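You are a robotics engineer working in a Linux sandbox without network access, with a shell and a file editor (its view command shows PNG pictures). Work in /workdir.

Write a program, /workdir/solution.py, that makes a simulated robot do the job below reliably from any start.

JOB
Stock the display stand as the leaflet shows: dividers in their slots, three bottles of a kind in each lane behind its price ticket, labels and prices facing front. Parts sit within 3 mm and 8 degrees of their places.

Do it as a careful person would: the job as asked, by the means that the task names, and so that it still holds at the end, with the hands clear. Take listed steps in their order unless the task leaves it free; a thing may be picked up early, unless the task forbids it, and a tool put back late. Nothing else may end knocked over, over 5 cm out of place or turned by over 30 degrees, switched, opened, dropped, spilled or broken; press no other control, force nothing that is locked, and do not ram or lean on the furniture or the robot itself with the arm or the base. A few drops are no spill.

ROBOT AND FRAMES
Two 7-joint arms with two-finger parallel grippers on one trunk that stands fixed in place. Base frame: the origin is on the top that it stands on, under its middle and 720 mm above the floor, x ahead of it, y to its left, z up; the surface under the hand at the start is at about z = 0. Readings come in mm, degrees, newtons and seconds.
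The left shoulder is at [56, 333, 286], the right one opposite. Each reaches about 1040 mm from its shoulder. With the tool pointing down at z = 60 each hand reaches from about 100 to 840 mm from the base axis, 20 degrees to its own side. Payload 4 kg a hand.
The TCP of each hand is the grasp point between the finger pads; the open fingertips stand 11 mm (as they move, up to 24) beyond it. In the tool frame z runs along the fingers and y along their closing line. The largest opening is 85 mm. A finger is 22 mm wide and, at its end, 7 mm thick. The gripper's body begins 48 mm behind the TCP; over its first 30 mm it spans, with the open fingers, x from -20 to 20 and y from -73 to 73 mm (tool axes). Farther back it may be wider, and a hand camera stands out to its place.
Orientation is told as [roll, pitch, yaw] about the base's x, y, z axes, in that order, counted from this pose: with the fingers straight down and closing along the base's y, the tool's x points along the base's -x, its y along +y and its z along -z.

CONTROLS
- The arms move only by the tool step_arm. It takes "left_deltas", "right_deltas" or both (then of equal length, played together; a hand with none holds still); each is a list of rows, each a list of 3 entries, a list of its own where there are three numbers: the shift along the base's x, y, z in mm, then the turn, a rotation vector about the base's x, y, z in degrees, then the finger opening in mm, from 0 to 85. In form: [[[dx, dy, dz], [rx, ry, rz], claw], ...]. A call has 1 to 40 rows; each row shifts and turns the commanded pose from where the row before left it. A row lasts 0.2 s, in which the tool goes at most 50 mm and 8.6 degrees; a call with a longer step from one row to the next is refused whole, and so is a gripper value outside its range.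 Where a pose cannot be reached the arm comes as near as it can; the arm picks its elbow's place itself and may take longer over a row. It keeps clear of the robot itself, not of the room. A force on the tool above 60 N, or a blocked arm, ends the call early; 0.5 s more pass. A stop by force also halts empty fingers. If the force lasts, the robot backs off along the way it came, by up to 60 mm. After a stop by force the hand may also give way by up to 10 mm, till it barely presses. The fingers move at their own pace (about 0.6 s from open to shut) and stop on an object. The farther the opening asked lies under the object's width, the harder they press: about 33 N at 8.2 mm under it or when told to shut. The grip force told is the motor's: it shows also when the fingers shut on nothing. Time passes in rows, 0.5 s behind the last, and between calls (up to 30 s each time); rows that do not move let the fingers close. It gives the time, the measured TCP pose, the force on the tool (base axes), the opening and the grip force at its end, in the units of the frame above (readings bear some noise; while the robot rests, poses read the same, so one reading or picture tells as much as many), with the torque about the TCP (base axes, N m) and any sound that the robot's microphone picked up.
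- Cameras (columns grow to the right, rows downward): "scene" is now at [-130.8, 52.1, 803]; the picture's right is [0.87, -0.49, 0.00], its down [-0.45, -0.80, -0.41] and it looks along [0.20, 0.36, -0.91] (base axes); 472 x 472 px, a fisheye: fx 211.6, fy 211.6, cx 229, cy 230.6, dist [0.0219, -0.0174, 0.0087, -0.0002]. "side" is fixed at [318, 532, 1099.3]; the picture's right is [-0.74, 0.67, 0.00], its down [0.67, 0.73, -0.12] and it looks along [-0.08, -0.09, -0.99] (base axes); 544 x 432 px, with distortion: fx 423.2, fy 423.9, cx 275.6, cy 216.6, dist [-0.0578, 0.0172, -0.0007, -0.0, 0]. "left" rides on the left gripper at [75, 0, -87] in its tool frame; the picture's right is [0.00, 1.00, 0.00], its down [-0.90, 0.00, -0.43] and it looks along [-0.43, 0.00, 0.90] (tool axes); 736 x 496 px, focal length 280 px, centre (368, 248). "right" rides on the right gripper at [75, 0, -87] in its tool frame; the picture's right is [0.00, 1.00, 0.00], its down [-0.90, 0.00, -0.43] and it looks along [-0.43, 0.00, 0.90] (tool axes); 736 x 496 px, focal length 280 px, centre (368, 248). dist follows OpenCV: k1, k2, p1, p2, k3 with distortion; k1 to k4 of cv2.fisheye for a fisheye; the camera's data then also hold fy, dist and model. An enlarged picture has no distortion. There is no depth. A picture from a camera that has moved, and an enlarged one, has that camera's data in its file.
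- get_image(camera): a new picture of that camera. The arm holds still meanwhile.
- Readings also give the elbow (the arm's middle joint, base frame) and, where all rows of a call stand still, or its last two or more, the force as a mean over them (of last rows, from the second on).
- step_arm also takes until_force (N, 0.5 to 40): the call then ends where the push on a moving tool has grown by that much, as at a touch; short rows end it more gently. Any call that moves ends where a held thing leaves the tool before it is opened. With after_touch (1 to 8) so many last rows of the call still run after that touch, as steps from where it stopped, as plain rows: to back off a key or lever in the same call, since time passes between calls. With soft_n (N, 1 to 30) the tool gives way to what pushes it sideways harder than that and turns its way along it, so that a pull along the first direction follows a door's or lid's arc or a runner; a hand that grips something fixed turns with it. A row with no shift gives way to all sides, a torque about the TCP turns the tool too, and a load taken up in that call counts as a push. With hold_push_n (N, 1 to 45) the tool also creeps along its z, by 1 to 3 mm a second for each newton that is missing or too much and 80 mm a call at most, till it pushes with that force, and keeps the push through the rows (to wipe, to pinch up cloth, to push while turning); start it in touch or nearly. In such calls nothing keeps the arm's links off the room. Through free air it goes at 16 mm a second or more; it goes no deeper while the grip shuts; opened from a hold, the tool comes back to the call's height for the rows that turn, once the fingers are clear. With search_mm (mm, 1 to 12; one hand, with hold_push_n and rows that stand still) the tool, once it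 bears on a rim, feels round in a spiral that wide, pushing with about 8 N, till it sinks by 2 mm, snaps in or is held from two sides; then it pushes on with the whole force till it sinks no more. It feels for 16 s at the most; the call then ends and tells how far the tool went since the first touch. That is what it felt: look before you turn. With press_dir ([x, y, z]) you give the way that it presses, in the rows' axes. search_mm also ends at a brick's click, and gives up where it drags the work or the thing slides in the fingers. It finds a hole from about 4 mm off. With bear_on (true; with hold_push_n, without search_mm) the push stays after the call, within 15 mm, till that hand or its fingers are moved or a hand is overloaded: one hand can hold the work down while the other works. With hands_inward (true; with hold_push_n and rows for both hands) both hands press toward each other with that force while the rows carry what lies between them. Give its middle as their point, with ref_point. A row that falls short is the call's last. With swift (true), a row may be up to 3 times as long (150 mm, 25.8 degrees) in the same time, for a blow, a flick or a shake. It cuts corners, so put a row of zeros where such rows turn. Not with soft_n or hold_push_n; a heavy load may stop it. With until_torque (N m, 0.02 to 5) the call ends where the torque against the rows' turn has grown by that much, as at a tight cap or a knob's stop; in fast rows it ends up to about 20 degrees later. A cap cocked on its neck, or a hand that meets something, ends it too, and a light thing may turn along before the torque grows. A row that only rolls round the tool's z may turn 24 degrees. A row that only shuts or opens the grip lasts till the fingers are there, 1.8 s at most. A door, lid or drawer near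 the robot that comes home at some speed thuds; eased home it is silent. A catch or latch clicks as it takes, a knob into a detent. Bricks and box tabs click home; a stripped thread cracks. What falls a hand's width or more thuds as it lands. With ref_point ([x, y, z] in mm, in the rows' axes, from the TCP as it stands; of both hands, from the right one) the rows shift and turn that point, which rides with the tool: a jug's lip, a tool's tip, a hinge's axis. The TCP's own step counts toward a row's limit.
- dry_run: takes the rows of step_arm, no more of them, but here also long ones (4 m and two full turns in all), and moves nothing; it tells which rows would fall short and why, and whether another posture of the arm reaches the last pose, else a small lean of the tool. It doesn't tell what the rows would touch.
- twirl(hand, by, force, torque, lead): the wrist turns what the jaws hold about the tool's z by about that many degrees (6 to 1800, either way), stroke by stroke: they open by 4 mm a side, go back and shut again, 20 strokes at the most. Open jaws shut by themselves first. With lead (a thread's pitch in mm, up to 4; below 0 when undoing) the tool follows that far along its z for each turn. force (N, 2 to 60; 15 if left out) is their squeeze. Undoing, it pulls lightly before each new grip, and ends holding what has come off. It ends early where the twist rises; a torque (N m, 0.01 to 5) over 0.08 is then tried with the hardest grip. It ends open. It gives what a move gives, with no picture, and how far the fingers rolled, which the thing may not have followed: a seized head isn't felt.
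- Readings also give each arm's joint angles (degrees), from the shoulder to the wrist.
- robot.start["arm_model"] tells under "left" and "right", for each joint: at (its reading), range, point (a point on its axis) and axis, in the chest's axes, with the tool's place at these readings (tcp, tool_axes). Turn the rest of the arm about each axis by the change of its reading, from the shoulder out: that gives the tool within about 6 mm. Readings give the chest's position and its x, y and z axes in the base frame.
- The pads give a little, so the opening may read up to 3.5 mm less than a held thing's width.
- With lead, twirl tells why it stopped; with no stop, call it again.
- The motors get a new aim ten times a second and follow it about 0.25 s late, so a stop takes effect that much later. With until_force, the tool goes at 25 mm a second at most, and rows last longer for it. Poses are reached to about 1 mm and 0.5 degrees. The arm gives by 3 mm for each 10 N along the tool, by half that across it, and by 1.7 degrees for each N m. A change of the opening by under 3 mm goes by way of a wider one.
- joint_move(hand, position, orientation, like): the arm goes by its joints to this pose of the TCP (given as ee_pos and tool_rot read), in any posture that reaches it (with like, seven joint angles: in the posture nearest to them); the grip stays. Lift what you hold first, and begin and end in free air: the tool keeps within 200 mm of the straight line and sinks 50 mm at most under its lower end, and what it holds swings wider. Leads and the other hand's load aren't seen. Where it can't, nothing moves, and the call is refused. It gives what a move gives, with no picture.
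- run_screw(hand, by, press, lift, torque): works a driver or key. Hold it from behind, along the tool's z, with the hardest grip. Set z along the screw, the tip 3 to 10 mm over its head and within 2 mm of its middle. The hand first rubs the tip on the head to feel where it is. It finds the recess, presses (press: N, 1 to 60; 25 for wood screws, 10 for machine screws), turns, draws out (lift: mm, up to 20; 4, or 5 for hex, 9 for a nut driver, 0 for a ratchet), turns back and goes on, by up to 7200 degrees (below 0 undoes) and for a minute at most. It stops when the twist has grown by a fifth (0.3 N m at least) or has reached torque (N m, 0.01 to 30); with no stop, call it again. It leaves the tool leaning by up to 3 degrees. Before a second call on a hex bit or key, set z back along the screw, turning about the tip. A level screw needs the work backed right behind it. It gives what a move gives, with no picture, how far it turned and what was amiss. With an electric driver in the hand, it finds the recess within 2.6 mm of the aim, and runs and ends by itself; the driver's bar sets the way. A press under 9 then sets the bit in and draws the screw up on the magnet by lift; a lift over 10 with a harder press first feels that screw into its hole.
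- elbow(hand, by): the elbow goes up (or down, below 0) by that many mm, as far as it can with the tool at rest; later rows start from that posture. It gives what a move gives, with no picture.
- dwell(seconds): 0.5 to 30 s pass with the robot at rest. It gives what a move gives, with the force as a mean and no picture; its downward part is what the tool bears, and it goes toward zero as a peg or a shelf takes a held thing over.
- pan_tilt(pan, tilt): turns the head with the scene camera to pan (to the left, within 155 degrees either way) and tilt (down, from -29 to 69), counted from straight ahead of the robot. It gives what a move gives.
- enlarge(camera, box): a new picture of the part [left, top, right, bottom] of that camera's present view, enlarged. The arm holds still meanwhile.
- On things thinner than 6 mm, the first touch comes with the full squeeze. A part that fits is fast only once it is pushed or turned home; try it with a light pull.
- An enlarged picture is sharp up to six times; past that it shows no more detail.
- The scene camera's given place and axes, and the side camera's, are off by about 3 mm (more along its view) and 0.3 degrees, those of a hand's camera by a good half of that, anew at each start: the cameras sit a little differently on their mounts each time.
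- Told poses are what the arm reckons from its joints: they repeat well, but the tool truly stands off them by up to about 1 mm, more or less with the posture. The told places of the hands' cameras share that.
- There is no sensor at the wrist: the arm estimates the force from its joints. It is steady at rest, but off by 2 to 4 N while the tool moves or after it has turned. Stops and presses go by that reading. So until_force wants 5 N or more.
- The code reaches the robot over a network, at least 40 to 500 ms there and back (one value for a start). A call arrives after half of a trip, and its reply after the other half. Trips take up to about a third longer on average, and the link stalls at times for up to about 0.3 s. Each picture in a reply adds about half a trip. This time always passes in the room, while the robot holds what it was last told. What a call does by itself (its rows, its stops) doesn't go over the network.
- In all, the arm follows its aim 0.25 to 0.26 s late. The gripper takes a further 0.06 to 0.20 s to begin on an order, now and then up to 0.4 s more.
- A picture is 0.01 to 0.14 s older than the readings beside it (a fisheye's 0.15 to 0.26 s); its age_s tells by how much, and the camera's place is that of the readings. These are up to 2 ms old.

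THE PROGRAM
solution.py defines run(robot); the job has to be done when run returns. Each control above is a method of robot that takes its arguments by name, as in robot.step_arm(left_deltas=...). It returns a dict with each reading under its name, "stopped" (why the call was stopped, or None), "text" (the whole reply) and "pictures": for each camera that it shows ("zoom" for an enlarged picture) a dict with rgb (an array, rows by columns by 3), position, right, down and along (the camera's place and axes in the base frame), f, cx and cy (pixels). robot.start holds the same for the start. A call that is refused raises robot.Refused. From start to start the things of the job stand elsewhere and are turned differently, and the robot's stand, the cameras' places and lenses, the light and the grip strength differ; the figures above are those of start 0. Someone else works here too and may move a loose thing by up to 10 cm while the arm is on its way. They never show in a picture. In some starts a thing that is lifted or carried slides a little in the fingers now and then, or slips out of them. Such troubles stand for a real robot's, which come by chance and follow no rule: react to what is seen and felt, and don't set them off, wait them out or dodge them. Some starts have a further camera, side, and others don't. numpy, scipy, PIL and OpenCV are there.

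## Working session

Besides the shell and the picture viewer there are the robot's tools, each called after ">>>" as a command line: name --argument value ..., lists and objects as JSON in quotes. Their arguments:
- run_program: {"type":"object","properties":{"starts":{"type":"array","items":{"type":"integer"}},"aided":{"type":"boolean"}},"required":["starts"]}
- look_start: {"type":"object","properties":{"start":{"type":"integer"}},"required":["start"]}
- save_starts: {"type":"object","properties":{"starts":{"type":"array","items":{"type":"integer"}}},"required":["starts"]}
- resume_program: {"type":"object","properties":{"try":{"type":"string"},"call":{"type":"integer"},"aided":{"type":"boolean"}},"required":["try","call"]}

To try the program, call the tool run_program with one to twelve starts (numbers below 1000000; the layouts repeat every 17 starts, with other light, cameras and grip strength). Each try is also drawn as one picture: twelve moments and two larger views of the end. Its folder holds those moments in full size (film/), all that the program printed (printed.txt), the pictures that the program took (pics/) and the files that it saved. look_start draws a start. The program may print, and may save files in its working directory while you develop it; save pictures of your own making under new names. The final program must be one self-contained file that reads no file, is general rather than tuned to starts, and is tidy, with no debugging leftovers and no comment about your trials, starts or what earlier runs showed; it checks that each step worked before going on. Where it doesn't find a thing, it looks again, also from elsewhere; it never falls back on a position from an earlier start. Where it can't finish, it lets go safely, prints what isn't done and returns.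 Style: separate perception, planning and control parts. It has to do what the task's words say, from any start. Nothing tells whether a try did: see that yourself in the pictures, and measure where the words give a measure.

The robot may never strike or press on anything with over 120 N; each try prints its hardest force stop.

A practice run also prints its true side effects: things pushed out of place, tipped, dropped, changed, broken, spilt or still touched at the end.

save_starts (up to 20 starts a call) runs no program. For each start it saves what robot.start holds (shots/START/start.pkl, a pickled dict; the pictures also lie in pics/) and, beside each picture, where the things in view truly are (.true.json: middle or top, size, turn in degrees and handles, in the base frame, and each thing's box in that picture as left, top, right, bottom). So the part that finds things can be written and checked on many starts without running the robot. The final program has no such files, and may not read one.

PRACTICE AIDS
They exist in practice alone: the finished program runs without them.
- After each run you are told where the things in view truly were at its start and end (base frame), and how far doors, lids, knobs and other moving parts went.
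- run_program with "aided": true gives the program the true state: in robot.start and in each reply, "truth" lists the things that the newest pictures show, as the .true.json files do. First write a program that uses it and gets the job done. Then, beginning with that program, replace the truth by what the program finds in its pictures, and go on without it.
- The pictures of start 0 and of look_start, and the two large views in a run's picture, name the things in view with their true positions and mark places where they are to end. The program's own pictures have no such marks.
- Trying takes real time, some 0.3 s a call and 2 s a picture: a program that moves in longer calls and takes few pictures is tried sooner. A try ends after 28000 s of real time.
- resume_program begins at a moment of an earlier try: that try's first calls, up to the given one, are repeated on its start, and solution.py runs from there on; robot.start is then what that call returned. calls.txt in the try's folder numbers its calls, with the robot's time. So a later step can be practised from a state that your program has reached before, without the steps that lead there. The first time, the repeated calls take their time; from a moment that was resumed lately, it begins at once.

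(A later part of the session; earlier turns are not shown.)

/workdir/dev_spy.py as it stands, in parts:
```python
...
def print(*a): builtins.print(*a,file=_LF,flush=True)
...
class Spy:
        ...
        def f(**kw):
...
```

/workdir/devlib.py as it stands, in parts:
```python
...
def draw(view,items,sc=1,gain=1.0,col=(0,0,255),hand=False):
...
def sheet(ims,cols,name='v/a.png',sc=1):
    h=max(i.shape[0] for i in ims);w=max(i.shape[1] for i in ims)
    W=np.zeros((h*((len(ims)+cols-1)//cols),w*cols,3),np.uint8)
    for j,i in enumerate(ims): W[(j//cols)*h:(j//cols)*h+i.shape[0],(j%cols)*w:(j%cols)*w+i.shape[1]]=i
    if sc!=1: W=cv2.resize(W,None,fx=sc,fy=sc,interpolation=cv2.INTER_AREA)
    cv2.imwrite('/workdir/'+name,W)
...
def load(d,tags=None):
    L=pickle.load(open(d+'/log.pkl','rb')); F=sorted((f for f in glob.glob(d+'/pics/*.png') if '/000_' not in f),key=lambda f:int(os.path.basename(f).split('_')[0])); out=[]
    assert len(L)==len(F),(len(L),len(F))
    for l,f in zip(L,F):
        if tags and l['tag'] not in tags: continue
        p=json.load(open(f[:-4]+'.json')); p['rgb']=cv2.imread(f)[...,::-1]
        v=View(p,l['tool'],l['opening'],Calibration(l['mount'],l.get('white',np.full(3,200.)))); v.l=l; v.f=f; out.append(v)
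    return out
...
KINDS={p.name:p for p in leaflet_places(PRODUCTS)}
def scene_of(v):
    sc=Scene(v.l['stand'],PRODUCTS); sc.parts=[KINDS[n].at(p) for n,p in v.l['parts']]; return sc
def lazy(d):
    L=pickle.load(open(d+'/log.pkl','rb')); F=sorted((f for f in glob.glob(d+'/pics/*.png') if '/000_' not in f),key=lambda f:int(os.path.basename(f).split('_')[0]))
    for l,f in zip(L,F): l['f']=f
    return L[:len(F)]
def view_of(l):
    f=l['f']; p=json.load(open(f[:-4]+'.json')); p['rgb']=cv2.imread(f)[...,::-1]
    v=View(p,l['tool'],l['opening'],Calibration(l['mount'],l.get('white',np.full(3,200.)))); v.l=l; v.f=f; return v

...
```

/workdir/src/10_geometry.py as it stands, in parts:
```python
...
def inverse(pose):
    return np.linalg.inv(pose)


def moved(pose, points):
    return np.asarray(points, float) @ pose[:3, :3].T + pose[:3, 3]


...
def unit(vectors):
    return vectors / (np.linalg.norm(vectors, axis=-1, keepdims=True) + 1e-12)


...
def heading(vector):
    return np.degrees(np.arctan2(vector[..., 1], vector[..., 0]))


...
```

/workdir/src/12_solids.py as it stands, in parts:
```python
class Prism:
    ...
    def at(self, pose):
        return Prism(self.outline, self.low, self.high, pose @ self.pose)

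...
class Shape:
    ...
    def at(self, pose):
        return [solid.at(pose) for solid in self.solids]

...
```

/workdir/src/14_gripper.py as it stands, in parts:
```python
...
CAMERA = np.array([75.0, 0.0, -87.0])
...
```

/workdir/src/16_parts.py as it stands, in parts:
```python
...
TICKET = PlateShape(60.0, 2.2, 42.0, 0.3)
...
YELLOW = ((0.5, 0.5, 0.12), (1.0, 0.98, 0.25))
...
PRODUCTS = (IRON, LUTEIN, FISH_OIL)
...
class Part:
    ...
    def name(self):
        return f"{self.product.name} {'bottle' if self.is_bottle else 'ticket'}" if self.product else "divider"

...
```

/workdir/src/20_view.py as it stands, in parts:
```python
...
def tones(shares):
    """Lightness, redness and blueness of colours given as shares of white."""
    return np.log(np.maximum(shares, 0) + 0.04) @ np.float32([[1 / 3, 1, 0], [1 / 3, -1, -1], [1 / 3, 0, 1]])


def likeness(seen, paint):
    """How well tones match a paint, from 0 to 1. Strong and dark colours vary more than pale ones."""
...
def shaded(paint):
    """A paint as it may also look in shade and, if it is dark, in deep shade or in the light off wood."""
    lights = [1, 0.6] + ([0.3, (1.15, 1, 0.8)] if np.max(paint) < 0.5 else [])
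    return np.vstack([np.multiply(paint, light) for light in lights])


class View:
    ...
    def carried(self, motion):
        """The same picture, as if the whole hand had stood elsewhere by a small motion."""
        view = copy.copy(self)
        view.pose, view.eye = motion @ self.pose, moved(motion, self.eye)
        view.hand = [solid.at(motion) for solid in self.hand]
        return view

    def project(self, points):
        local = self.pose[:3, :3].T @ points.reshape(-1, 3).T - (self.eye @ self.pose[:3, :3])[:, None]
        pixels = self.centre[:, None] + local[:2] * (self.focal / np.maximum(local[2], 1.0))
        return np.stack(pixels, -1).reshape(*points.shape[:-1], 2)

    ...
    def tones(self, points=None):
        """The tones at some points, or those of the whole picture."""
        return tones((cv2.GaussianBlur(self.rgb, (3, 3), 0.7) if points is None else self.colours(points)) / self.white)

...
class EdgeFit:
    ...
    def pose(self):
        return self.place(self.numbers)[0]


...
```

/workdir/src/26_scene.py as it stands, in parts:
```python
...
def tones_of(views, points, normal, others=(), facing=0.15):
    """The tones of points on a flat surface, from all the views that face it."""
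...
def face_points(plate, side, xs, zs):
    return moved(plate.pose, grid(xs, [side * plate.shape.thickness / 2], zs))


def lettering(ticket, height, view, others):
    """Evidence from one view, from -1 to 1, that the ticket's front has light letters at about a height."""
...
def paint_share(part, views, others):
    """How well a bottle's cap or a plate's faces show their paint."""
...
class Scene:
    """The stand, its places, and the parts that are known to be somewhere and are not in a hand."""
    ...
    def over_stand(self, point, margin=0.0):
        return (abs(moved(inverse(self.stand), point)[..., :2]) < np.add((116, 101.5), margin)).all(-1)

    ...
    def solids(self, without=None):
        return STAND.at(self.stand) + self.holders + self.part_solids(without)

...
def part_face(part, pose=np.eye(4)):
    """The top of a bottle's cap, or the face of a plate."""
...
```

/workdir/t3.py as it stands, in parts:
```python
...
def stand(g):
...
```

```bash
cd /workdir && cat > t70.py <<'E'
# ticket up/down + front/back evidence in all inspections
from devlib import *
import devlib
IMS=[]
for d in sys.argv[1:]:
    L=lazy(d); i=0
    while i<len(L):
        if L[i]['tag'].endswith('inspect') and (i==0 or not L[i-1]['tag'].endswith('inspect')):
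            sc=Scene(L[i]['stand'],PRODUCTS); sc.parts=[KINDS[n].at(p) for n,p in L[i]['parts']]
            T=[p for p in sc.parts if p.shape is TICKET and sc.over_stand(p.middle)]
            if T:
                V=[view_of(l) for l in L[i:i+3]]
                fits=[f for f in map(sc._fit_stand,V) if f.support>.55]
                V=[f.views[0].carried(sc.stand@inverse(f.pose)) for f in fits]
                out=[]
                for t in T:
                    o=sc.solids(t); e=[lettering(t,37,v,o)-lettering(t,5,v,o) for v in V]
                    y=0
                    for side in(-1,1):
                        seen=tones_of(V,face_points(t,side,range(-22,23,4),range(15,28,3)),side*t.pose[:3,1],o); y+=side*(likeness(seen,YELLOW)-likeness(seen,t.product.ticket_paint)).sum()
                    out.append('%s %.1f y%.0f'%(t.product.name[:3],sum(e),y))
                    if sum(e)<-.3:
                        v=V[int(np.argmin(e))]; c0=(v.project(t.middle)+.5)*3; s=3*60*v.focal/np.linalg.norm(v.eye-t.middle)
                        IMS.append(cv2.resize(cv2.getRectSubPix(draw(v,[],3),(int(2*s),int(2*s)),tuple(map(float,c0))),(400,400),interpolation=cv2.INTER_CUBIC))
                print(d[5:],L[i]['n'],out,flush=True)
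            i+=3
        else: i+=1
if IMS: sheet(IMS[:12],4)
E
python3 t70.py runs/027_start2{06,07,12,14,17,37} runs/026_start2{08,22,43}
```

```text
027_start206 305 ['iro 0.0 y-22', 'lut 0.0 y-34', 'fis 0.0 y-39']
027_start206 391 ['iro 0.6 y-20', 'lut 0.0 y-32', 'fis -0.1 y-41']
027_start206 484 ['iro 1.0 y-51', 'lut 0.7 y-57', 'fis 0.0 y-65']
027_start206 578 ['iro 0.7 y-1', 'lut 0.1 y-5', 'fis -0.1 y-3']
027_start207 327 ['iro 0.9 y-50', 'lut 0.9 y-59', 'fis 0.9 y-90']
027_start207 413 ['iro 1.0 y-51', 'lut 1.0 y-73', 'fis 0.5 y-82']
027_start207 507 ['iro 0.5 y-44', 'lut 0.3 y-48', 'fis 0.0 y-60']
027_start207 598 ['iro 0.4 y-5', 'lut 0.2 y-21', 'fis 0.0 y-17']
027_start212 302 ['iro 1.0 y-35', 'lut 1.0 y-43', 'fis 1.0 y-57']
027_start212 399 ['iro 1.0 y-38', 'lut 1.0 y-45', 'fis 1.0 y-63']
027_start212 480 ['iro 1.0 y-40', 'lut 1.0 y-55', 'fis 1.0 y-58']
027_start212 542 ['iro -0.9 y-24', 'lut 0.2 y-43', 'fis 0.0 y-52']
027_start212 623 ['lut 1.0 y-42', 'fis 1.0 y-56']
027_start212 671 ['lut 1.0 y-48', 'fis 1.0 y-56']
027_start212 720 ['lut 1.0 y-45', 'fis 1.0 y-57']
027_start212 780 ['lut 1.0 y-48', 'fis 1.0 y-61', 'iro 1.0 y-38']
027_start212 816 ['lut 1.0 y-48', 'fis 1.0 y-54', 'iro 1.0 y-39']
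027_start212 903 ['lut 1.0 y-26', 'fis 1.0 y-20', 'iro 1.0 y-24']
027_start214 568 ['iro 1.0 y-42', 'lut 1.0 y-51', 'fis 1.0 y-63']
027_start214 664 ['iro 1.0 y-36', 'lut 1.0 y-51', 'fis 1.0 y-70']
027_start214 750 ['iro 1.0 y-32', 'lut 1.0 y-42', 'fis 1.0 y-66']
027_start214 837 ['iro 1.0 y-19', 'lut 1.0 y-21', 'fis 1.0 y-26']
027_start217 259 ['iro 1.0 y-49', 'lut 1.0 y-63', 'fis 1.0 y-75']
027_start217 350 ['iro 1.0 y-35', 'lut 1.0 y-60', 'fis 1.0 y-70']
027_start217 439 ['iro 1.0 y-26', 'lut 1.0 y-50', 'fis 1.0 y-70']
027_start217 554 ['iro 0.9 y-15', 'lut 1.0 y-29', 'fis 1.0 y-37']
027_start237 459 ['iro 1.0 y-29', 'lut 1.0 y-36', 'fis 1.0 y-54']
027_start237 543 ['iro 1.0 y-25', 'lut 1.0 y-31', 'fis 1.0 y-43']
027_start237 633 ['iro 0.0 y-17', 'lut 0.1 y-30', 'fis 0.0 y-43']
027_start237 720 ['iro 0.1 y-1', 'lut 0.2 y-7', 'fis -0.2 y-2']
026_start208 456 ['iro 1.0 y-43', 'lut 1.0 y-58', 'fis 1.0 y-61']
026_start208 544 ['iro 1.0 y-42', 'lut 1.0 y-55', 'fis 1.0 y-62']
026_start208 581 ['iro 1.0 y-42', 'lut 1.0 y-54', 'fis 1.0 y-64']
026_start208 670 ['iro 1.0 y-32', 'lut 1.0 y-44', 'fis 1.0 y-58']
026_start208 790 ['iro 1.0 y-32', 'lut 1.0 y-27', 'fis 1.0 y-45']
026_start208 890 ['iro 1.0 y-33', 'lut 1.0 y-28', 'fis 1.0 y-39']
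026_start208 975 ['iro 1.0 y-40', 'lut 1.0 y-40', 'fis 0.9 y-62']
026_start208 1015 ['iro 1.0 y-31', 'lut 1.0 y-26', 'fis 1.0 y-22']
026_start208 1057 ['iro 1.0 y-28', 'lut 1.0 y-28', 'fis 1.0 y-22']
026_start222 257 ['iro 1.0 y-40', 'lut 1.0 y-52', 'fis 1.0 y-57']
026_start222 340 ['iro 1.0 y-34', 'lut 1.0 y-41', 'fis 1.0 y-46']
026_start222 431 ['iro 1.0 y-32', 'lut 1.0 y-45', 'fis 1.0 y-66']
026_start222 519 ['iro 1.0 y-16', 'lut 1.0 y-13', 'fis 1.0 y-18']
026_start243 259 ['iro 1.0 y-45', 'lut 1.0 y-48', 'fis 1.0 y-41']
026_start243 351 ['iro 1.0 y-48', 'lut 1.0 y-59', 'fis 1.0 y-63']
026_start243 441 ['iro 0.7 y-54', 'lut 0.8 y-60', 'fis 0.9 y-72']
026_start243 533 ['iro 1.0 y-32', 'lut 1.0 y-35', 'fis 0.0 y-16']
026_start243 572 ['iro 0.7 y-38', 'lut 0.9 y-40', 'fis 1.0 y-32']
```

View /workdir/v/a.png

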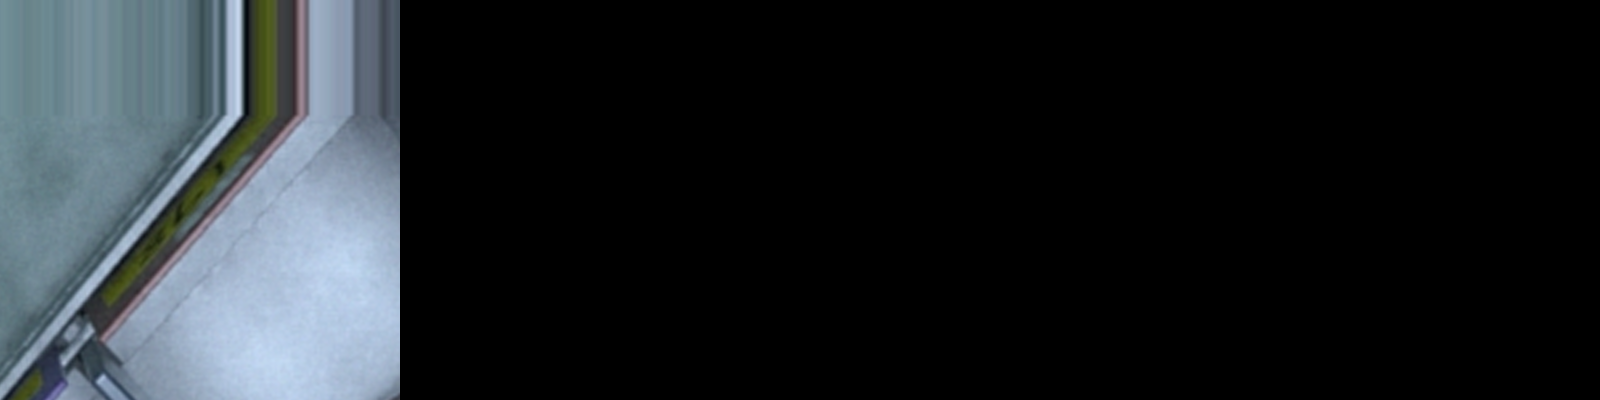

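```bash
cd /workdir && grep -n "clarity\|read_ticket" src/*.py | cut -c1-200
```

```text
src/16_parts.py:80:    """A divider, ticket or bottle, or the place of one. clarity tells how well a bottle's label was read."""
src/16_parts.py:84:    clarity: float = 0.0
src/16_parts.py:116:        return Part(self.shape, self.product, pose, self.clarity)
src/26_scene.py:96:def read_ticket(ticket, views, others=()):
src/26_scene.py:228:    angle, clarity = read_label(bottle, views, others)
src/26_scene.py:229:    if clarity > min(bottle.clarity, CLEAR):
src/26_scene.py:230:        bottle.pose, bottle.clarity = bottle.pose @ turn(Z * angle), clarity
src/26_scene.py:247:    angle, clarity = read_label(bottle, [view], others)
src/26_scene.py:248:    return bottle.pose @ turn(Z * (clarity > CLEAR and abs(angle) < 18) * angle**3 / (angle**2 + 25))
src/26_scene.py:435:                part.pose = read_ticket(part, views, others)
src/26_scene.py:572:            part.pose = read_ticket(part, views, others)
src/26_scene.py:575:            part.clarity = min(part.clarity, CLEAR / 2)
src/42_hands.py:87:        placed = part.clarity > CLEAR and part not in self.scene.loose()
src/42_hands.py:96:            if (part.clarity > CLEAR or not labelled) and (part.stands or len(views) > 1):
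```

```bash
cd /workdir && cat > t71.py <<'E'
from devlib import *
for d in sys.argv[1:]:
    L=lazy(d); out=[]
    for i in range(1,len(L)-2):
        if L[i]['tag'].endswith('inspect') and not L[i-1]['tag'].endswith('inspect'):
            l=L[i+2]; e=moved(inverse(l['stand'])@l['tool'],CAMERA); out.append('%s%s'%(l['side'][0],e.round().astype(int)))
    S=L[-1]['stand']; print(d[5:],S[:2,3].round(),round(heading(S[:3,0])),*out[:7])
E
python3 t71.py runs/027_* runs/026_* runs/023_*; sed -n '/def viewpoints/,/def sight_lines/p' src/34_planner.py
```

```text
027_start206 [312. 359.] -85 l[-102 -136  303] r[  45 -125  323] l[-101 -135  305] l[ -76 -151  305] l[-105 -137  303]
027_start207 [368. 349.] -89 r[  14 -198  282] r[  15 -197  283] r[   3 -188  291] l[ -67 -162  299] l[  26 -145  317] l[  45 -140  318]
027_start210 [316. 105.] -83 l[  45 -188  286] l[  32 -191  287] l[ -17 -147  317] r[  -1 -194  286] r[ -16 -199  282] l[ -15 -193  287]
027_start211 [369. 359.] -95 l[ -49 -171  298] r[  19 -147  316] l[ -49 -166  302] l[ -49 -172  299] l[ -53 -182  291]
027_start212 [ 294. -147.] -94 r[ -38 -190  287] l[  11 -232  251] l[   2 -215  267] r[   0 -195  286] r[ -55 -150  310] l[  27 -215  267] r[   3 -194  287]
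027_start214 [ 287. -155.] -90 l[  -3 -217  266] l[  -2 -216  265] r[  50 -139  317] l[  20 -214  268] l[   0 -216  266] l[  17 -216  266] l[  14 -215  267]
027_start217 [276. 169.] -4 r[  19 -208  274] l[  -6 -200  282] l[   2 -215  267] l[   9 -211  271] l[   8 -211  270]
027_start237 [ 247. -100.] -92 r[ -25 -125  326] r[ -16 -126  327] l[  21 -215  267] l[  48 -208  269] r[ -20 -125  326] r[ -15 -126  326]
026_start208 [ 307. -136.] -88 l[  27 -213  270] l[  10 -216  268] l[   0 -216  266] l[  10 -215  266] l[   9 -216  268] l[  -2 -216  267] l[  28 -212  270]
026_start218 [299. -47.] -84 r[   2 -194  287] r[ -18 -147  317] l[   8 -206  276] l[  -4 -194  287] l[  22 -213  270] r[ -10 -194  286]
026_start222 [361.  46.] -91 l[   0 -215  267] l[  -7 -200  281] l[   4 -216  268] r[  16 -215  268] l[  -7 -216  267]
026_start225 [ 306. -137.] -87 l[  11 -216  268] l[  -2 -215  267] l[  17 -214  268] l[  14 -215  267] l[  -2 -216  266] r[  24 -169  302] l[  22 -213  267]
026_start232 [285. 363.] -90 r[  5 -80 344] r[  9 -86 342] l[-104 -193  264] l[ -88 -146  305] l[-105 -193  263]
026_start236 [335. -53.] -91 r[  -2 -193  288] l[  30 -201  278] l[  -6 -193  287] r[  -4 -148  317] l[  30 -202  279] l[ -25 -178  297]
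026_start243 [292. 169.] -89 r[  -2 -216  267] r[  11 -216  267] l[   2 -194  286] l[  27 -187  290] l[  -1 -209  274] l[  43 -190  286]
026_start255 [293. 357.] -91 l[-104 -195  261] r[  35 -107  332] r[  9 -85 341] l[ -98 -186  273] l[ -90 -146  304] r[  29 -103  334] l[ -94 -181  277]
023_start115 [275. 167.] -4 r[  13 -203  279] l[  11 -215  267] l[   3 -214  268] l[   7 -212  269] l[   5 -215  268]
023_start15 [334. -52.] -90 r[  -9 -193  286] l[  -7 -194  286] r[  26 -182  293] r[  -7 -195  287] l[  30 -203  276]
023_start208 [ 305. -136.] -87 r[   9 -216  266] r[   7 -215  266] r[  11 -216  266] r[ -15 -195  285] r[  24 -168  304] l[  -3 -216  267] l[  10 -216  268]
023_start213 [306.  13.] -90 l[   9 -193  286] l[  33 -191  287] l[  12 -146  318] r[   4 -148  316] l[  10 -147  317]
023_start220 [ 246. -102.] -92 r[ -27 -125  327] l[  16 -216  266] l[  14 -216  268] l[  45 -211  267] r[  13 -127  327] r[  -4 -127  328]
023_start222 [364.  46.] -91 l[   1 -216  266] l[  -9 -215  267] l[  10 -215  267] l[  -4 -201  280] r[   6 -216  266] r[   3 -208  276] r[   2 -204  278]
    def viewpoints(self, arm, points, lines, distance, near):
        """Tool poses, best first, that show the points from one of some directions and are turned like a near one."""
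        turns = [turn(tilt) @ turn(Z * yaw) for yaw in range(0, 360, 20) for tilt in grid(*2 * [range(-40, 41, 20)], [0])]
        sights = unit(np.array([(-0.15, 0, 1), (-0.45, 0, 1), (-0.8, 0, 1), (-0.2, -0.5, 1), (-0.2, 0.5, 1)]))
        tools, sights = np.repeat(turns @ near, len(sights), axis=0), np.tile(sights, (len(turns), 1))
        tools[:, :3, 3] = points.mean(0) - dot(tools[:, :3, :3], (CAMERA + distance * sights)[:, None])
        shown = arm.lens.shows(moved_by_each(inverse(tools), points).reshape(-1, 3)).reshape(len(tools), -1)
        costs = (self._strain(arm, tools) + 100 * (1 - shown.mean(1)) + 0.15 * angle_between(tools[:, :3, 2], -Z)
                 + 1.5 * angle_between(-dot(tools[:, :3, :3], sights[:, None])[:, None], lines).min(1)
                 + 0.06 * abs(arm.reach.spin(tools) - arm.reach.spin(near))
                 + np.maximum(ABOVE_BOTTLES + fingertip(0) - tools[:, 2, 3], 0))
        best = np.argsort(costs)[:200]
        costs = costs[best] + self._crowding(tools[best], hand_points(WIDE_OPEN), self.things(arm), 50.0)
        return tools[best[np.argsort(costs)][np.sort(costs) < np.inf]]

    def _handling_costs(self, arm, part, pose):
        """The cost of holding a part at a pose with each grasp, and of lifting it clear from there."""
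        grasps = grasps_of(part.shape)
        tools = pose @ np.array([grasp.pose for grasp in grasps])
        lifted = shift(z=ABOVE_BOTTLES if part.is_bottle else 100) @ tools
        costs = np.maximum(self._strain(arm, tools), self._strain(arm, lifted)) + slant_costs(tools)
        for fingers in {grasp.fingers for grasp in grasps}:
            chosen = (costs < np.inf) & [grasp.fingers == fingers for grasp in grasps]
            if chosen.any():
                costs[chosen] += self._crowding(tools[chosen], closing_points(*fingers), self.scene.solids(part), 8.0)
        return costs

    def placings(self, arm, part, place):
        """For each grasp, the cost of setting a part into a place, and the part's pose there in the stand's frame."""
        grasps = grasps_of(part.shape)
        if not part.is_like(place) or (part.is_bottle and part.tilt > 20) or self.scene.is_blocked(place, part):
            return np.full(len(grasps), np.inf), None
        costs = np.array([self._handling_costs(arm, part, self.scene.stand @ pose) for pose in place.twins])
        return np.where([grasp.final for grasp in grasps], costs.min(0), np.inf), np.array(place.twins)[costs.argmin(0)]

    def _onward_costs(self, part, direct):
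        """For each arm and grasp, the cost of bringing a part to its place when it may be regrasped:
        a bottle is stood on the table for that, and a plate goes from hand to hand."""
        if part.is_bottle:
            return {arm: np.minimum(direct[arm], 200) for arm in self.arms}
        costs = direct
        for _ in range(3):
            costs = {arm: np.minimum(direct[arm], (handover_costs(part.shape) + costs[self.other(arm)]).min(1))
                     for arm in self.arms}
        return costs

    def choose(self, parts, place, active):
        """The best (arm, part, grasp, pose in the stand) for filling a place with one of some parts, or None.

        The pose is None if the part has to be regrasped on its way.
        """
        options = []
        for part in parts:
            grasps = grasps_of(part.shape)
            taking = {arm: self._handling_costs(arm, part, part.pose) + [grasp.cost + 15 * (arm is not active) for grasp in grasps]
                      for arm in self.arms}
            placing = {arm: self.placings(arm, part, place) for arm in self.arms}
            onward = direct = {arm: placing[arm][0] for arm in self.arms}
            if min((taking[arm] + direct[arm]).min() for arm in self.arms) > 180:
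                onward = self._onward_costs(part, direct)
            for arm in self.arms:
                best = np.argmin(taking[arm] + onward[arm])
                pose = placing[arm][1][best] if onward[arm][best] == direct[arm][best] < np.inf else None
                options.append((taking[arm][best] + onward[arm][best], (arm, part, grasps[best], pose)))
        cost, choice = min(options, key=lambda option: option[0], default=(np.inf, None))
        return choice if cost < np.inf else None

    def handover(self, giver, place):
        """The grasp with which the other hand should take a held plate, and the plate's pose for that, or None."""
        taker, part, grasps = self.other(giver), giver.load.part, grasps_of(giver.load.part.shape)
        onward = self._onward_costs(part, {arm: self.placings(arm, part, place)[0] for arm in self.arms})
        costs = handover_costs(part.shape)[grasps.index(giver.load.grasp)] + onward[taker]
        poses = np.tile(np.eye(4), (30000, 1, 1))
        poses[:, :3, :3] = Rotation.from_quat(self.random.normal(size=(len(poses), 4))).as_matrix()
        poses[:, :3, 3] = self.random.uniform((280, -100, 240), (440, 100, 330), (len(poses), 3))
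        for grasp in (grasps[index] for index in np.argsort(costs)[:8] if costs[index] < np.inf):
            strain = 0
            for arm, tools in ((giver, poses @ inverse(giver.load.pose)), (taker, poses @ grasp.pose)):
                strain += self._strain(arm, tools) + self._strain(arm, tools @ shift(z=-2 * HOVER))
                strain += angle_between(tools[:, :3, 2], np.array([0.2, -arm.outward, -1]))
            if strain.min() < 160:
                return grasp, poses[strain.argmin()]
        return None

    def resting_pose(self, arm):
        """A pose for a held part on a bare spot of the table near the stand, upright if the hold allows it, or None."""
        load, spots = arm.load, self.scene.clutter.bare_spots(50)
        final = [grasp.final or not load.part.is_bottle for grasp in grasps_of(load.part.shape)]
        for posture in (np.eye(4), lying(load.part.shape, -load.pose[2, :3])):
            size = np.linalg.norm(moved(posture, load.part.shape.corners)[:, :2], axis=1).max()
            free = spots[np.min([solid.distance(spots + 10 * Z) for solid in self.scene.solids() + self.body], axis=0) > size + 35]
            free = free[np.argsort(np.linalg.norm(free - self.scene.stand[:3, 3], axis=1))[:900:3]]
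            poses = np.array([upright(*spot, yaw) @ posture for spot in free for yaw in range(0, 360, 30)]).reshape(-1, 4, 4)
            tools = poses @ inverse(load.pose)
            costs = (self._strain(arm, tools) + self._strain(arm, shift(z=ABOVE_BOTTLES) @ tools) + slant_costs(tools)
                     + 0.1 * np.linalg.norm((poses - self.scene.stand)[:, :3, 3], axis=1))
            for column in self.body:
                costs += np.maximum(270 - np.linalg.norm(poses[:, :2, 3] - column.middle[:2], axis=1), 0)
            for index in (index for index in np.argsort(costs)[:400] if costs[index] < np.inf):
                if (self._crowding(tools[[index]], load.grasp.points, self.scene.solids(), 15.0)[0] < 20
                        and min(self._handling_costs(each, load.part, poses[index])[final].min() for each in self.arms) < 18):
                    return poses[index]
        return None

Traceback (most recent call last):
  File "/workdir/t71.py", line 3, in <module>
    L=lazy(d); out=[]
  File "/workdir/devlib.py", line 49, in lazy
    L=pickle.load(open(d+'/log.pkl','rb')); F=sorted((f for f in glob.glob(d+'/pics/*.png') if '/000_' not in f),key=lambda f:int(os.path.basename(f).split('_')[0]))
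                  ~~~~^^^^^^^^^^^^^^^^^^^
FileNotFoundError: [Errno 2] No such file or directory: 'runs/023_start225/log.pkl'
```

```bash
cd /workdir && cat t46.py; python3 - <<'E'
from devlib import *
L=lazy('runs/027_start212')
ls=[l for l in L if 566<=l['n']<=576]; print([(l['n'],l['tag'],l['side']) for l in ls])
V=[view_of(l) for l in ls if 'examine' in l['tag']]
sc=scene_of(V[-1]); p=sc.parts[-1]; print(p.name,p.middle)
ims=[]
for v in V:
    print(paint_share(p,[v],[]), [unit(v.eye-p.middle)@p.pose[:3,1]])
    ims.append(draw(v,[(p.shape,p.pose)])); ims.append(draw(v,[]))
    for side in(-1,1):
        t=tones_of([v],face_points(p,side,range(-22,23,4),range(15,28,3)),side*p.pose[:3,1])
        if len(t): print(side,np.median(t,axis=0))
print(tones(np.array(shaded(part_face(p).paint))))
sheet(ims,2)
E
```

```text
# t46.py run:n[:x,y,z] ... pictures at/after call n with the nearest known part drawn
exec(open('devlib.py').read())
ims=[]
for a in sys.argv[1:]:
    d,n,*t=a.split(':'); L=lazy('runs/'+d.replace('_','_start')); l=next(l for l in L if l['n']>=int(n)); v=view_of(l); items=[]
    if t: sc=scene_of(v); p=min(sc.parts,key=lambda p:np.linalg.norm(p.middle-np.array(t[0].split(','),float))); items=[(p.shape,p.pose)]
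    print(l['n'],l['tag'],v.white,t and p.is_bottle and v.colours(moved(p.pose,[[0,0,p.shape.height]]))/v.white)
    ims.append(draw(v,items,gain=float(os.environ.get('G',1))))
sheet(ims,int(os.environ.get('C',3)),sc=float(os.environ.get('S',0.8)))
[(571, 'hand_over/examine', 'left'), (574, 'hand_over/examine', 'left'), (576, 'set_down/_check_load', 'right')]
iron ticket [343.46  91.84 319.86]
0.10302693777486101 [np.float64(-0.529732208308141)]
-1 [-1.23  0.06 -2.2 ]
0.20653094595164986 [np.float64(-0.4964644044382169)]
-1 [-1.31  0.06 -1.68]
[[-1.49  0.48 -0.27]
 [-0.96  0.6  -0.23]
 [-1.02  0.   -1.22]
 [-0.39  0.02 -1.26]
 [-1.89  0.44 -0.24]
 [-1.4   0.57 -0.21]
 [-1.45  0.   -1.11]
 [-0.86  0.02 -1.2 ]]
```

View /workdir/v/a.png

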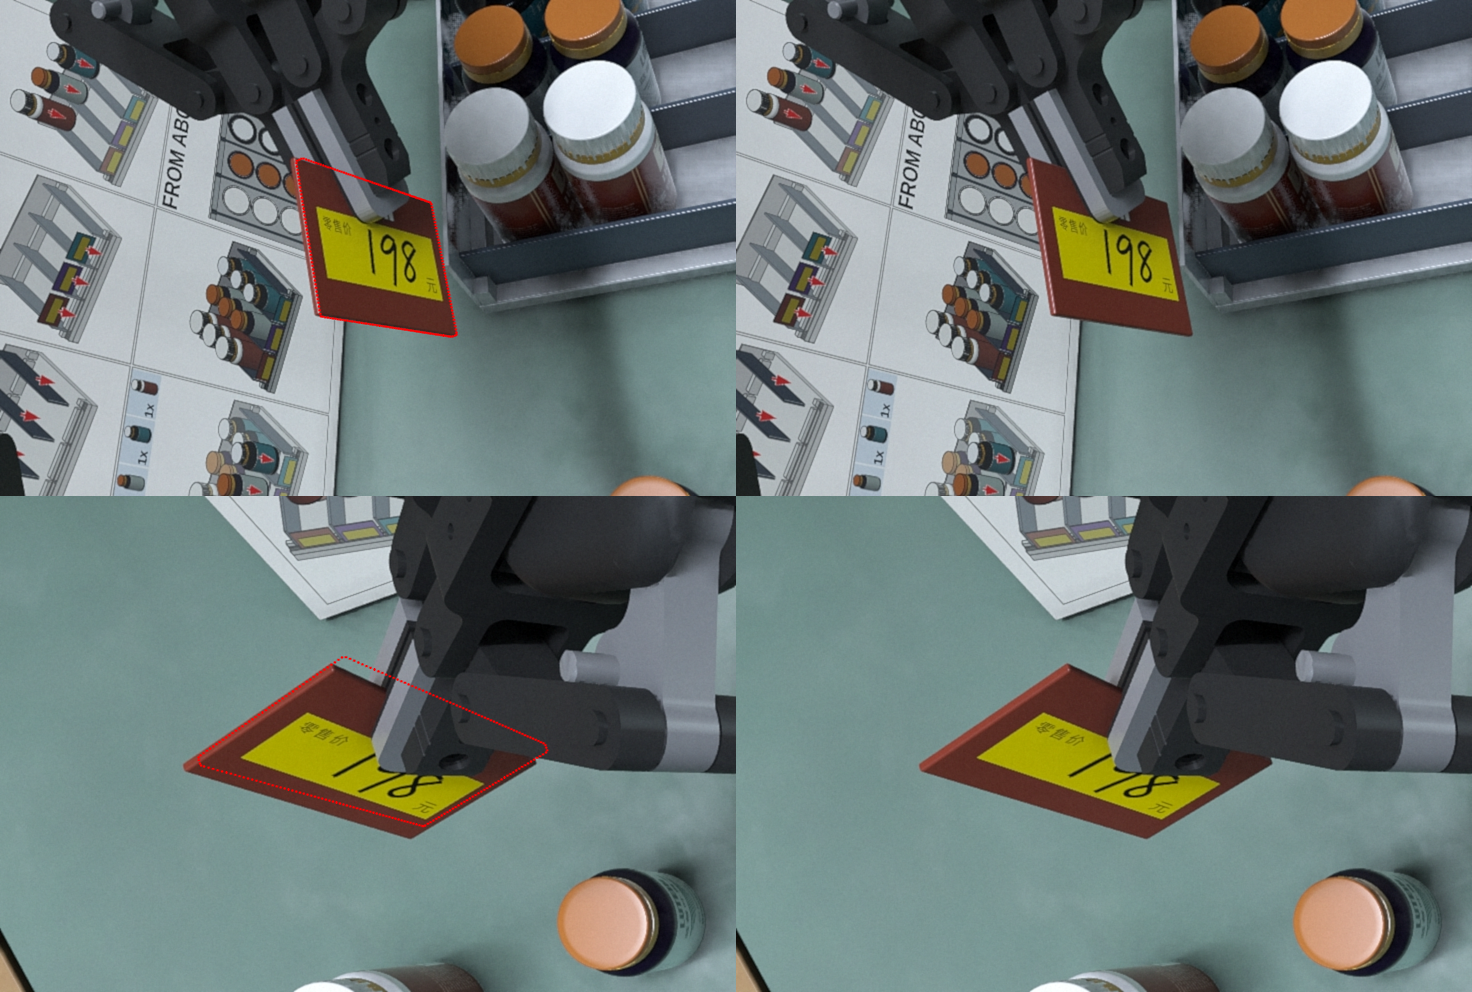

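```bash
cd /workdir && grep -n "YELLOW\|^SLATE\|^WOOD\|^WHITE\|^PALE" src/*.py | cut -c1-220; sed -n '/^def tones/,/^class /p' src/20_view.py | head -60; sed -n '/^def likeness/,/^class /p' src/24_spot.py | head -40; sed -n '/^def shaded/,/^$/p' src/*.py
```

```text
src/16_parts.py:33:WHITE = tuple((light * (1 - cool), light, light * (1 + cool)) for light in (1.0, 1.25) for cool in (-0.04, 0, 0.05))
src/16_parts.py:34:PALE = tuple((light * (1 - cool), light, light * (1 + cool)) for light in (0.6, 0.8, 1.1) for cool in (0, 0.06))
src/16_parts.py:36:SLATE = ((0.12, 0.13, 0.13), (0.2, 0.22, 0.24), (0.33, 0.37, 0.43))
src/16_parts.py:37:YELLOW = ((0.5, 0.5, 0.12), (1.0, 0.98, 0.25))
src/16_parts.py:41:WOOD = ((0.63, 0.5, 0.37), (0.42, 0.32, 0.23))
src/26_scene.py:102:        yellow += side * (likeness(seen, YELLOW) - likeness(seen, ticket.product.ticket_paint)).sum()
src/26_scene.py:597:    paint = ground_paint(part) + (YELLOW if part.product else ())
def tones(shares):
    """Lightness, redness and blueness of colours given as shares of white."""
    return np.log(np.maximum(shares, 0) + 0.04) @ np.float32([[1 / 3, 1, 0], [1 / 3, -1, -1], [1 / 3, 0, 1]])


def likeness(seen, paint):
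    """How well tones match a paint, from 0 to 1. Strong and dark colours vary more than pale ones."""
    best = 0
    for tone in tones(np.float32(paint)):
        hue_range = 0.05 + 0.25 * np.hypot(*tone[1:]) + 0.02 * tone[0] ** 2
        miss = (seen - tone) / np.float32([0.22 - 0.1 * tone[0], hue_range, hue_range])
        best = np.maximum(best, np.exp(-0.5 * dot(miss, miss)))
    return best


def contrast_of(first, second):
    """How clearly tones differ, from 0.1 to 1."""
    difference = (first - second) ** 2 @ np.float32([15, 60, 60])
    return (difference + 0.1) / (difference + 1)


def shaded(paint):
    """A paint as it may also look in shade and, if it is dark, in deep shade or in the light off wood."""
    lights = [1, 0.6] + ([0.3, (1.15, 1, 0.8)] if np.max(paint) < 0.5 else [])
    return np.vstack([np.multiply(paint, light) for light in lights])


class View:
def shaded(paint):
    """A paint as it may also look in shade and, if it is dark, in deep shade or in the light off wood."""
    lights = [1, 0.6] + ([0.3, (1.15, 1, 0.8)] if np.max(paint) < 0.5 else [])
    return np.vstack([np.multiply(paint, light) for light in lights])
```

```bash
cd /workdir && cat src/20_view.py | sed -n 1,140p
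```

```text
# ======================================================================================
# Perception: finding the things in pictures and measuring their poses
# ======================================================================================

@dataclass
class Calibration:
    """A hand camera's offset on its mount, in tool axes, and the colour that it gives to white."""
    mount: np.ndarray
    white: np.ndarray


def tones(shares):
    """Lightness, redness and blueness of colours given as shares of white."""
    return np.log(np.maximum(shares, 0) + 0.04) @ np.float32([[1 / 3, 1, 0], [1 / 3, -1, -1], [1 / 3, 0, 1]])


def likeness(seen, paint):
    """How well tones match a paint, from 0 to 1. Strong and dark colours vary more than pale ones."""
    best = 0
    for tone in tones(np.float32(paint)):
        hue_range = 0.05 + 0.25 * np.hypot(*tone[1:]) + 0.02 * tone[0] ** 2
        miss = (seen - tone) / np.float32([0.22 - 0.1 * tone[0], hue_range, hue_range])
        best = np.maximum(best, np.exp(-0.5 * dot(miss, miss)))
    return best


def contrast_of(first, second):
    """How clearly tones differ, from 0.1 to 1."""
    difference = (first - second) ** 2 @ np.float32([15, 60, 60])
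    return (difference + 0.1) / (difference + 1)


def shaded(paint):
    """A paint as it may also look in shade and, if it is dark, in deep shade or in the light off wood."""
    lights = [1, 0.6] + ([0.3, (1.15, 1, 0.8)] if np.max(paint) < 0.5 else [])
    return np.vstack([np.multiply(paint, light) for light in lights])


class View:
    """A picture from a hand camera, with the camera's pose and the hand that stands in its way."""

    def __init__(self, picture, tool, opening, calibration):
        self.rgb = picture["rgb"].astype(np.float32)
        self.size = np.array(self.rgb.shape[1::-1])
        self.focal, self.centre = picture["f"], np.array([picture["cx"], picture["cy"]]) - 0.5
        self.told = shift(*picture["position"])
        self.told[:3, :3] = np.column_stack([picture["right"], picture["down"], picture["along"]])
        self.tool, self.opening = tool, opening
        self.unchanged = np.zeros(self.rgb.shape[:2], np.uint8)
        self.hand = [solid.at(tool) for solid in gripper_solids(opening)]
        self.calibrate(calibration)

    def calibrate(self, calibration):
        self.pose = self.tool @ calibration.mount @ inverse(self.tool) @ self.told
        self.eye, self.white = self.pose[:3, 3], np.float32(calibration.white)

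    def carried(self, motion):
        """The same picture, as if the whole hand had stood elsewhere by a small motion."""
        view = copy.copy(self)
        view.pose, view.eye = motion @ self.pose, moved(motion, self.eye)
        view.hand = [solid.at(motion) for solid in self.hand]
        return view

    def project(self, points):
        local = self.pose[:3, :3].T @ points.reshape(-1, 3).T - (self.eye @ self.pose[:3, :3])[:, None]
        pixels = self.centre[:, None] + local[:2] * (self.focal / np.maximum(local[2], 1.0))
        return np.stack(pixels, -1).reshape(*points.shape[:-1], 2)

    def colours_at(self, pixels):
        flat = pixels.reshape(-1, pixels.shape[-2], 2).astype(np.float32)
        colours = cv2.remap(self.rgb, flat, None, cv2.INTER_CUBIC, borderMode=cv2.BORDER_REPLICATE)
        return colours.reshape(*pixels.shape[:-1], 3)

    def colours(self, points):
        return self.colours_at(self.project(points))

    def tones(self, points=None):
        """The tones at some points, or those of the whole picture."""
        return tones((cv2.GaussianBlur(self.rgb, (3, 3), 0.7) if points is None else self.colours(points)) / self.white)

    def compare(self, earlier_views):
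        """Charts the pixels that an earlier view from the same pose, if there is one, showed alike."""
        marks = moved(self.pose, grid((-200, 200), (-200, 200), [450]))
        for earlier in earlier_views:
            if earlier is not self and abs(earlier.project(marks) - self.project(marks)).max() < 15:
                warp = cv2.getPerspectiveTransform(np.float32(earlier.project(marks)), np.float32(self.project(marks)))
                before, now = cv2.warpPerspective(earlier.tones(), warp, self.size), self.tones()
                now -= np.median((now - before)[::4, ::4], axis=(0, 1))
                excess = np.maximum(now - cv2.dilate(before, None), cv2.erode(before, None) - now)
                self.unchanged = cv2.erode(np.uint8((excess < (0.15, 0.07, 0.07)).all(-1)), None)

    def look_up(self, chart, points):
        """What a chart of the picture's size holds at each point; 0 outside of it."""
        pixels = self.project(points.reshape(-1, 3)).astype(np.float32)
        values = [cv2.remap(chart, pixels[None, first:first + 30000], None, cv2.INTER_NEAREST)[0]
                  for first in range(0, len(pixels), 30000)]
        return np.concatenate(values).reshape(points.shape[:-1] + chart.shape[2:])

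    def covered(self, solids, border=2):
        """A chart of the pixels on which some solids are seen."""
        chart = np.zeros(self.rgb.shape[:2], np.uint8)
        for solid in solids:
            points = solid.outline_points[(solid.outline_points - self.eye) @ self.pose[:3, 2] > 8]
            if len(points):
                cv2.fillConvexPoly(chart, cv2.convexHull(self.project(points).astype(np.int32)), 1)
        return cv2.dilate(chart, np.ones((2 * border + 1,) * 2)) > 0

    def shows(self, points, others=(), border=3):
        pixels = self.project(points)
        shown = ((pixels > border) & (pixels < self.size - 1 - border)).all(-1)
        shown[shown] = ~hidden([*self.hand, *others], self.eye, points[shown], 1.5)
        return shown


class EdgeMatch:
    """The edges of a shape at a supposed pose, and the contrast across each of them in one picture."""

    STEP = 0.5

    def __init__(self, view, shape, pose, others, window, most=1500):
        edges = shape.edges(moved(inverse(pose), view.eye))
        edges = edges[view.shows(moved(pose, edges[:, :3]), others)]
        edges = edges[np.linspace(0, len(edges) - 1, min(len(edges), most)).astype(int)]
        self.view, self.points, self.count = view, edges[:, :3], len(edges)
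        self.scale = view.focal / np.linalg.norm(moved(pose, self.points) - view.eye, axis=1)
        self.pixels = view.project(moved(pose, self.points))
        tangents = view.project(moved(pose, self.points + 0.1 * edges[:, 3:])) - self.pixels
        self.lengths = np.minimum(np.linalg.norm(tangents, axis=1) / (0.1 * self.scale), 1)
        self.normals = unit(tangents) @ [[0, 1], [-1, 0]]
        self.steps = int(max(window * self.scale.max(initial=0), 2) / self.STEP) + 2
        self.contrast = np.zeros((self.count, 2 * self.steps + 1))
        if self.count:
            offsets = np.arange(-self.steps - 1, self.steps + 2) * self.STEP
            lines = self.pixels[:, None] + offsets[:, None] * self.normals[:, None]
            colours = np.mean([view.colours_at(lines + k * unit(tangents)[:, None]) for k in range(-2, 3)], axis=0)
            self.contrast = np.linalg.norm(colours[:, 2:] - colours[:, :-2], axis=-1)

    def offsets(self, pose):
        """How many pixels each edge moves across itself when the shape takes another pose."""
        return dot(self.view.project(moved(pose, self.points)) - self.pixels, self.normals)
```

```bash
cd /workdir && cat > t72.py <<'E'
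from devlib import *
for d in sys.argv[1:]:
    if not os.path.exists(d+'/log.pkl'): continue
    L=lazy(d); out=[]
    for l in L:
        if l['parts'] and ('examine' in l['tag'] or l['tag'].endswith('inspect')):
            p=json.load(open(l['f'][:-4]+'.json')); eye=np.array(p['position'])
            T=[KINDS[n].at(q) for n,q in l['parts'] if 'ticket' in n]
            T=[t for t in T if unit(eye-t.middle)@t.pose[:3,1]<-.3 and np.linalg.norm(eye-t.middle)<320]
            if not T: continue
            v=view_of(l)
            for t in T[:1]:
                s=tones_of([v],face_points(t,-1,range(-22,23,4),range(15,28,3)),-t.pose[:3,1])
                if len(s)>50: m=np.median(s,axis=0); out.append('%s %.1f/%.1f/%.1f:%.1f'%(l['tag'][0],*m,likeness(s,shaded(YELLOW)).mean()))
    print(d[5:],*out[:8],sep=' | ',flush=True)
E
python3 t72.py runs/027_* runs/026_* runs/023_*
```

```text
027_start206 | h -1.3/0.0/-1.2:0.3 | h -1.3/0.1/-1.1:0.4 | e -1.5/0.1/-2.0:0.2
027_start207 | i -0.9/0.0/-1.4:0.5
027_start210 | i -1.4/-0.0/-1.5:0.4 | s -1.2/-0.0/-1.5:0.6 | i -1.3/-0.0/-1.5:0.5 | i -1.3/-0.0/-1.5:0.4 | i -1.4/-0.0/-1.6:0.3 | i -1.3/-0.0/-1.7:0.3
027_start211 | i -1.2/-0.0/-1.4:0.7
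027_start212 | h -1.1/0.1/-1.5:0.4 | h -1.2/0.1/-1.3:0.5 | i -1.4/-0.0/-1.5:0.5 | i -1.4/-0.0/-1.4:0.6 | s -1.4/-0.0/-1.3:0.8 | e -1.3/-0.0/-1.3:0.7 | e -1.3/-0.0/-1.3:0.7 | h -1.3/0.1/-2.3:0.2
027_start214 | h -1.2/0.1/-1.0:0.4 | h -1.2/0.1/-0.9:0.4 | h -1.1/0.1/-1.4:0.6 | h -1.2/0.1/-1.4:0.6 | i -1.3/0.0/-1.6:0.4 | i -1.2/0.0/-1.5:0.5 | i -1.4/-0.0/-1.6:0.4 | i -1.4/-0.0/-1.5:0.4
027_start217 | i -1.3/0.0/-1.5:0.4 | i -1.4/0.0/-1.8:0.3 | i -1.4/0.0/-1.7:0.4 | i -1.3/0.0/-1.7:0.4 | i -1.3/0.0/-1.9:0.3
027_start237 | h -1.3/0.1/-1.5:0.4 | e -1.1/0.1/-3.0:0.1 | e -0.8/0.1/-2.0:0.2 | h -0.5/0.1/-1.3:0.7 | h -1.3/-0.1/-0.1:0.1 | h -1.4/-0.0/-1.2:0.3 | h -1.2/0.1/-1.7:0.3 | h -1.1/0.1/-1.1:0.6
026_start208 | h -0.8/0.1/-1.5:0.4 | h -1.1/0.2/-2.0:0.2 | h -1.2/0.1/-2.1:0.1 | h -1.2/0.1/-2.0:0.2 | i -1.3/0.0/-1.5:0.5 | i -1.3/0.0/-1.5:0.5 | i -1.3/0.0/-1.5:0.5 | i -1.4/0.0/-1.5:0.5
026_start218 | h -1.2/0.1/-1.5:0.5 | i -1.3/0.0/-1.9:0.3 | i -1.3/0.0/-1.8:0.4 | i -1.3/0.0/-1.9:0.3 | i -1.3/0.0/-1.8:0.3 | i -1.3/0.0/-1.9:0.3 | i -1.4/0.0/-1.9:0.2
026_start222 | i -1.2/0.1/-1.9:0.3 | i -1.2/0.1/-2.0:0.2 | i -1.1/0.1/-2.1:0.3 | i -1.2/0.1/-1.6:0.3 | i -1.2/0.1/-1.6:0.2 | i -1.3/0.1/-1.8:0.2
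026_start225 | e -0.7/0.1/-1.2:0.8 | e -0.8/0.1/-1.1:0.8 | h -1.2/0.1/-1.7:0.2 | h -1.3/0.1/-1.9:0.3 | i -1.3/0.0/-1.5:0.6 | i -1.4/0.1/-1.5:0.5 | i -1.3/0.1/-1.5:0.5 | s -1.4/0.1/-1.4:0.6
026_start232 | i -1.1/0.0/-1.7:0.4 | i -1.2/0.0/-1.7:0.4 | i -1.3/0.0/-1.7:0.4
026_start236 | i -1.2/0.1/-2.0:0.3 | i -1.1/0.1/-2.0:0.3 | s -1.1/0.1/-1.8:0.4 | s -1.2/0.1/-2.1:0.2
026_start243 | i -1.2/-0.0/-1.7:0.4 | i -1.1/-0.0/-1.4:0.6 | i -1.0/-0.0/-1.3:0.7 | i -1.2/-0.0/-1.6:0.5 | i -1.2/-0.0/-1.6:0.5 | i -1.2/-0.0/-1.6:0.4 | i -1.1/-0.0/-1.4:0.7 | i -1.1/-0.0/-1.5:0.7
026_start255 | h -1.3/0.0/-1.1:0.4 | h -1.2/0.0/-1.3:0.6 | i -0.9/0.1/-1.8:0.4 | i -0.9/0.1/-1.7:0.4 | i -1.1/0.1/-1.8:0.3
023_start115 | i -1.3/0.2/-1.8:0.2 | i -1.4/0.1/-1.7:0.3 | i -1.5/0.1/-1.7:0.3 | i -1.3/0.2/-1.8:0.2 | i -1.4/0.2/-1.9:0.2
023_start15 | i -1.1/0.1/-1.5:0.5 | i -1.3/0.0/-1.3:0.6 | i -1.2/0.1/-1.5:0.5 | i -1.2/0.1/-1.5:0.5 | i -1.1/0.1/-1.5:0.6
023_start208 | h -0.9/0.1/-1.8:0.3 | h -1.0/0.1/-1.8:0.3 | i -1.4/0.0/-1.5:0.5 | i -1.3/0.0/-1.5:0.6 | i -1.3/0.0/-1.5:0.5 | s -1.3/0.0/-1.5:0.5 | s -1.2/0.0/-1.5:0.6 | s -1.3/0.0/-1.5:0.5
023_start213 | i -1.2/-0.0/-1.5:0.6
023_start220 | h -1.0/0.1/-1.4:0.5 | h -1.0/0.1/-1.5:0.4 | h -1.1/0.1/-1.8:0.3 | h -1.0/0.1/-1.1:0.4 | i -1.1/0.1/-2.1:0.3 | i -1.1/0.1/-2.7:0.1 | i -1.0/0.1/-2.1:0.3
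023_start222 | i -1.2/0.1/-2.0:0.2 | i -1.3/0.1/-2.0:0.2 | i -1.1/0.1/-1.7:0.4 | s -1.1/0.1/-2.1:0.3 | e -0.8/0.1/-1.7:0.5 | i -1.4/0.1/-2.1:0.2 | i -1.3/0.1/-2.1:0.2 | i -1.2/0.1/-1.7:0.3
023_start227 | i -1.2/0.1/-1.6:0.3 | i -1.2/0.1/-1.9:0.2 | i -1.2/0.1/-1.8:0.3 | i -1.1/0.1/-1.7:0.3 | i -1.2/0.1/-2.2:0.2 | e -1.3/0.1/-1.9:0.2 | i -1.2/0.1/-2.0:0.3 | i -1.2/0.1/-2.2:0.2
023_start245 | i -1.3/-0.0/-1.4:0.4 | i -1.4/-0.0/-1.3:0.4 | i -1.4/-0.0/-1.2:0.4
023_start258
```

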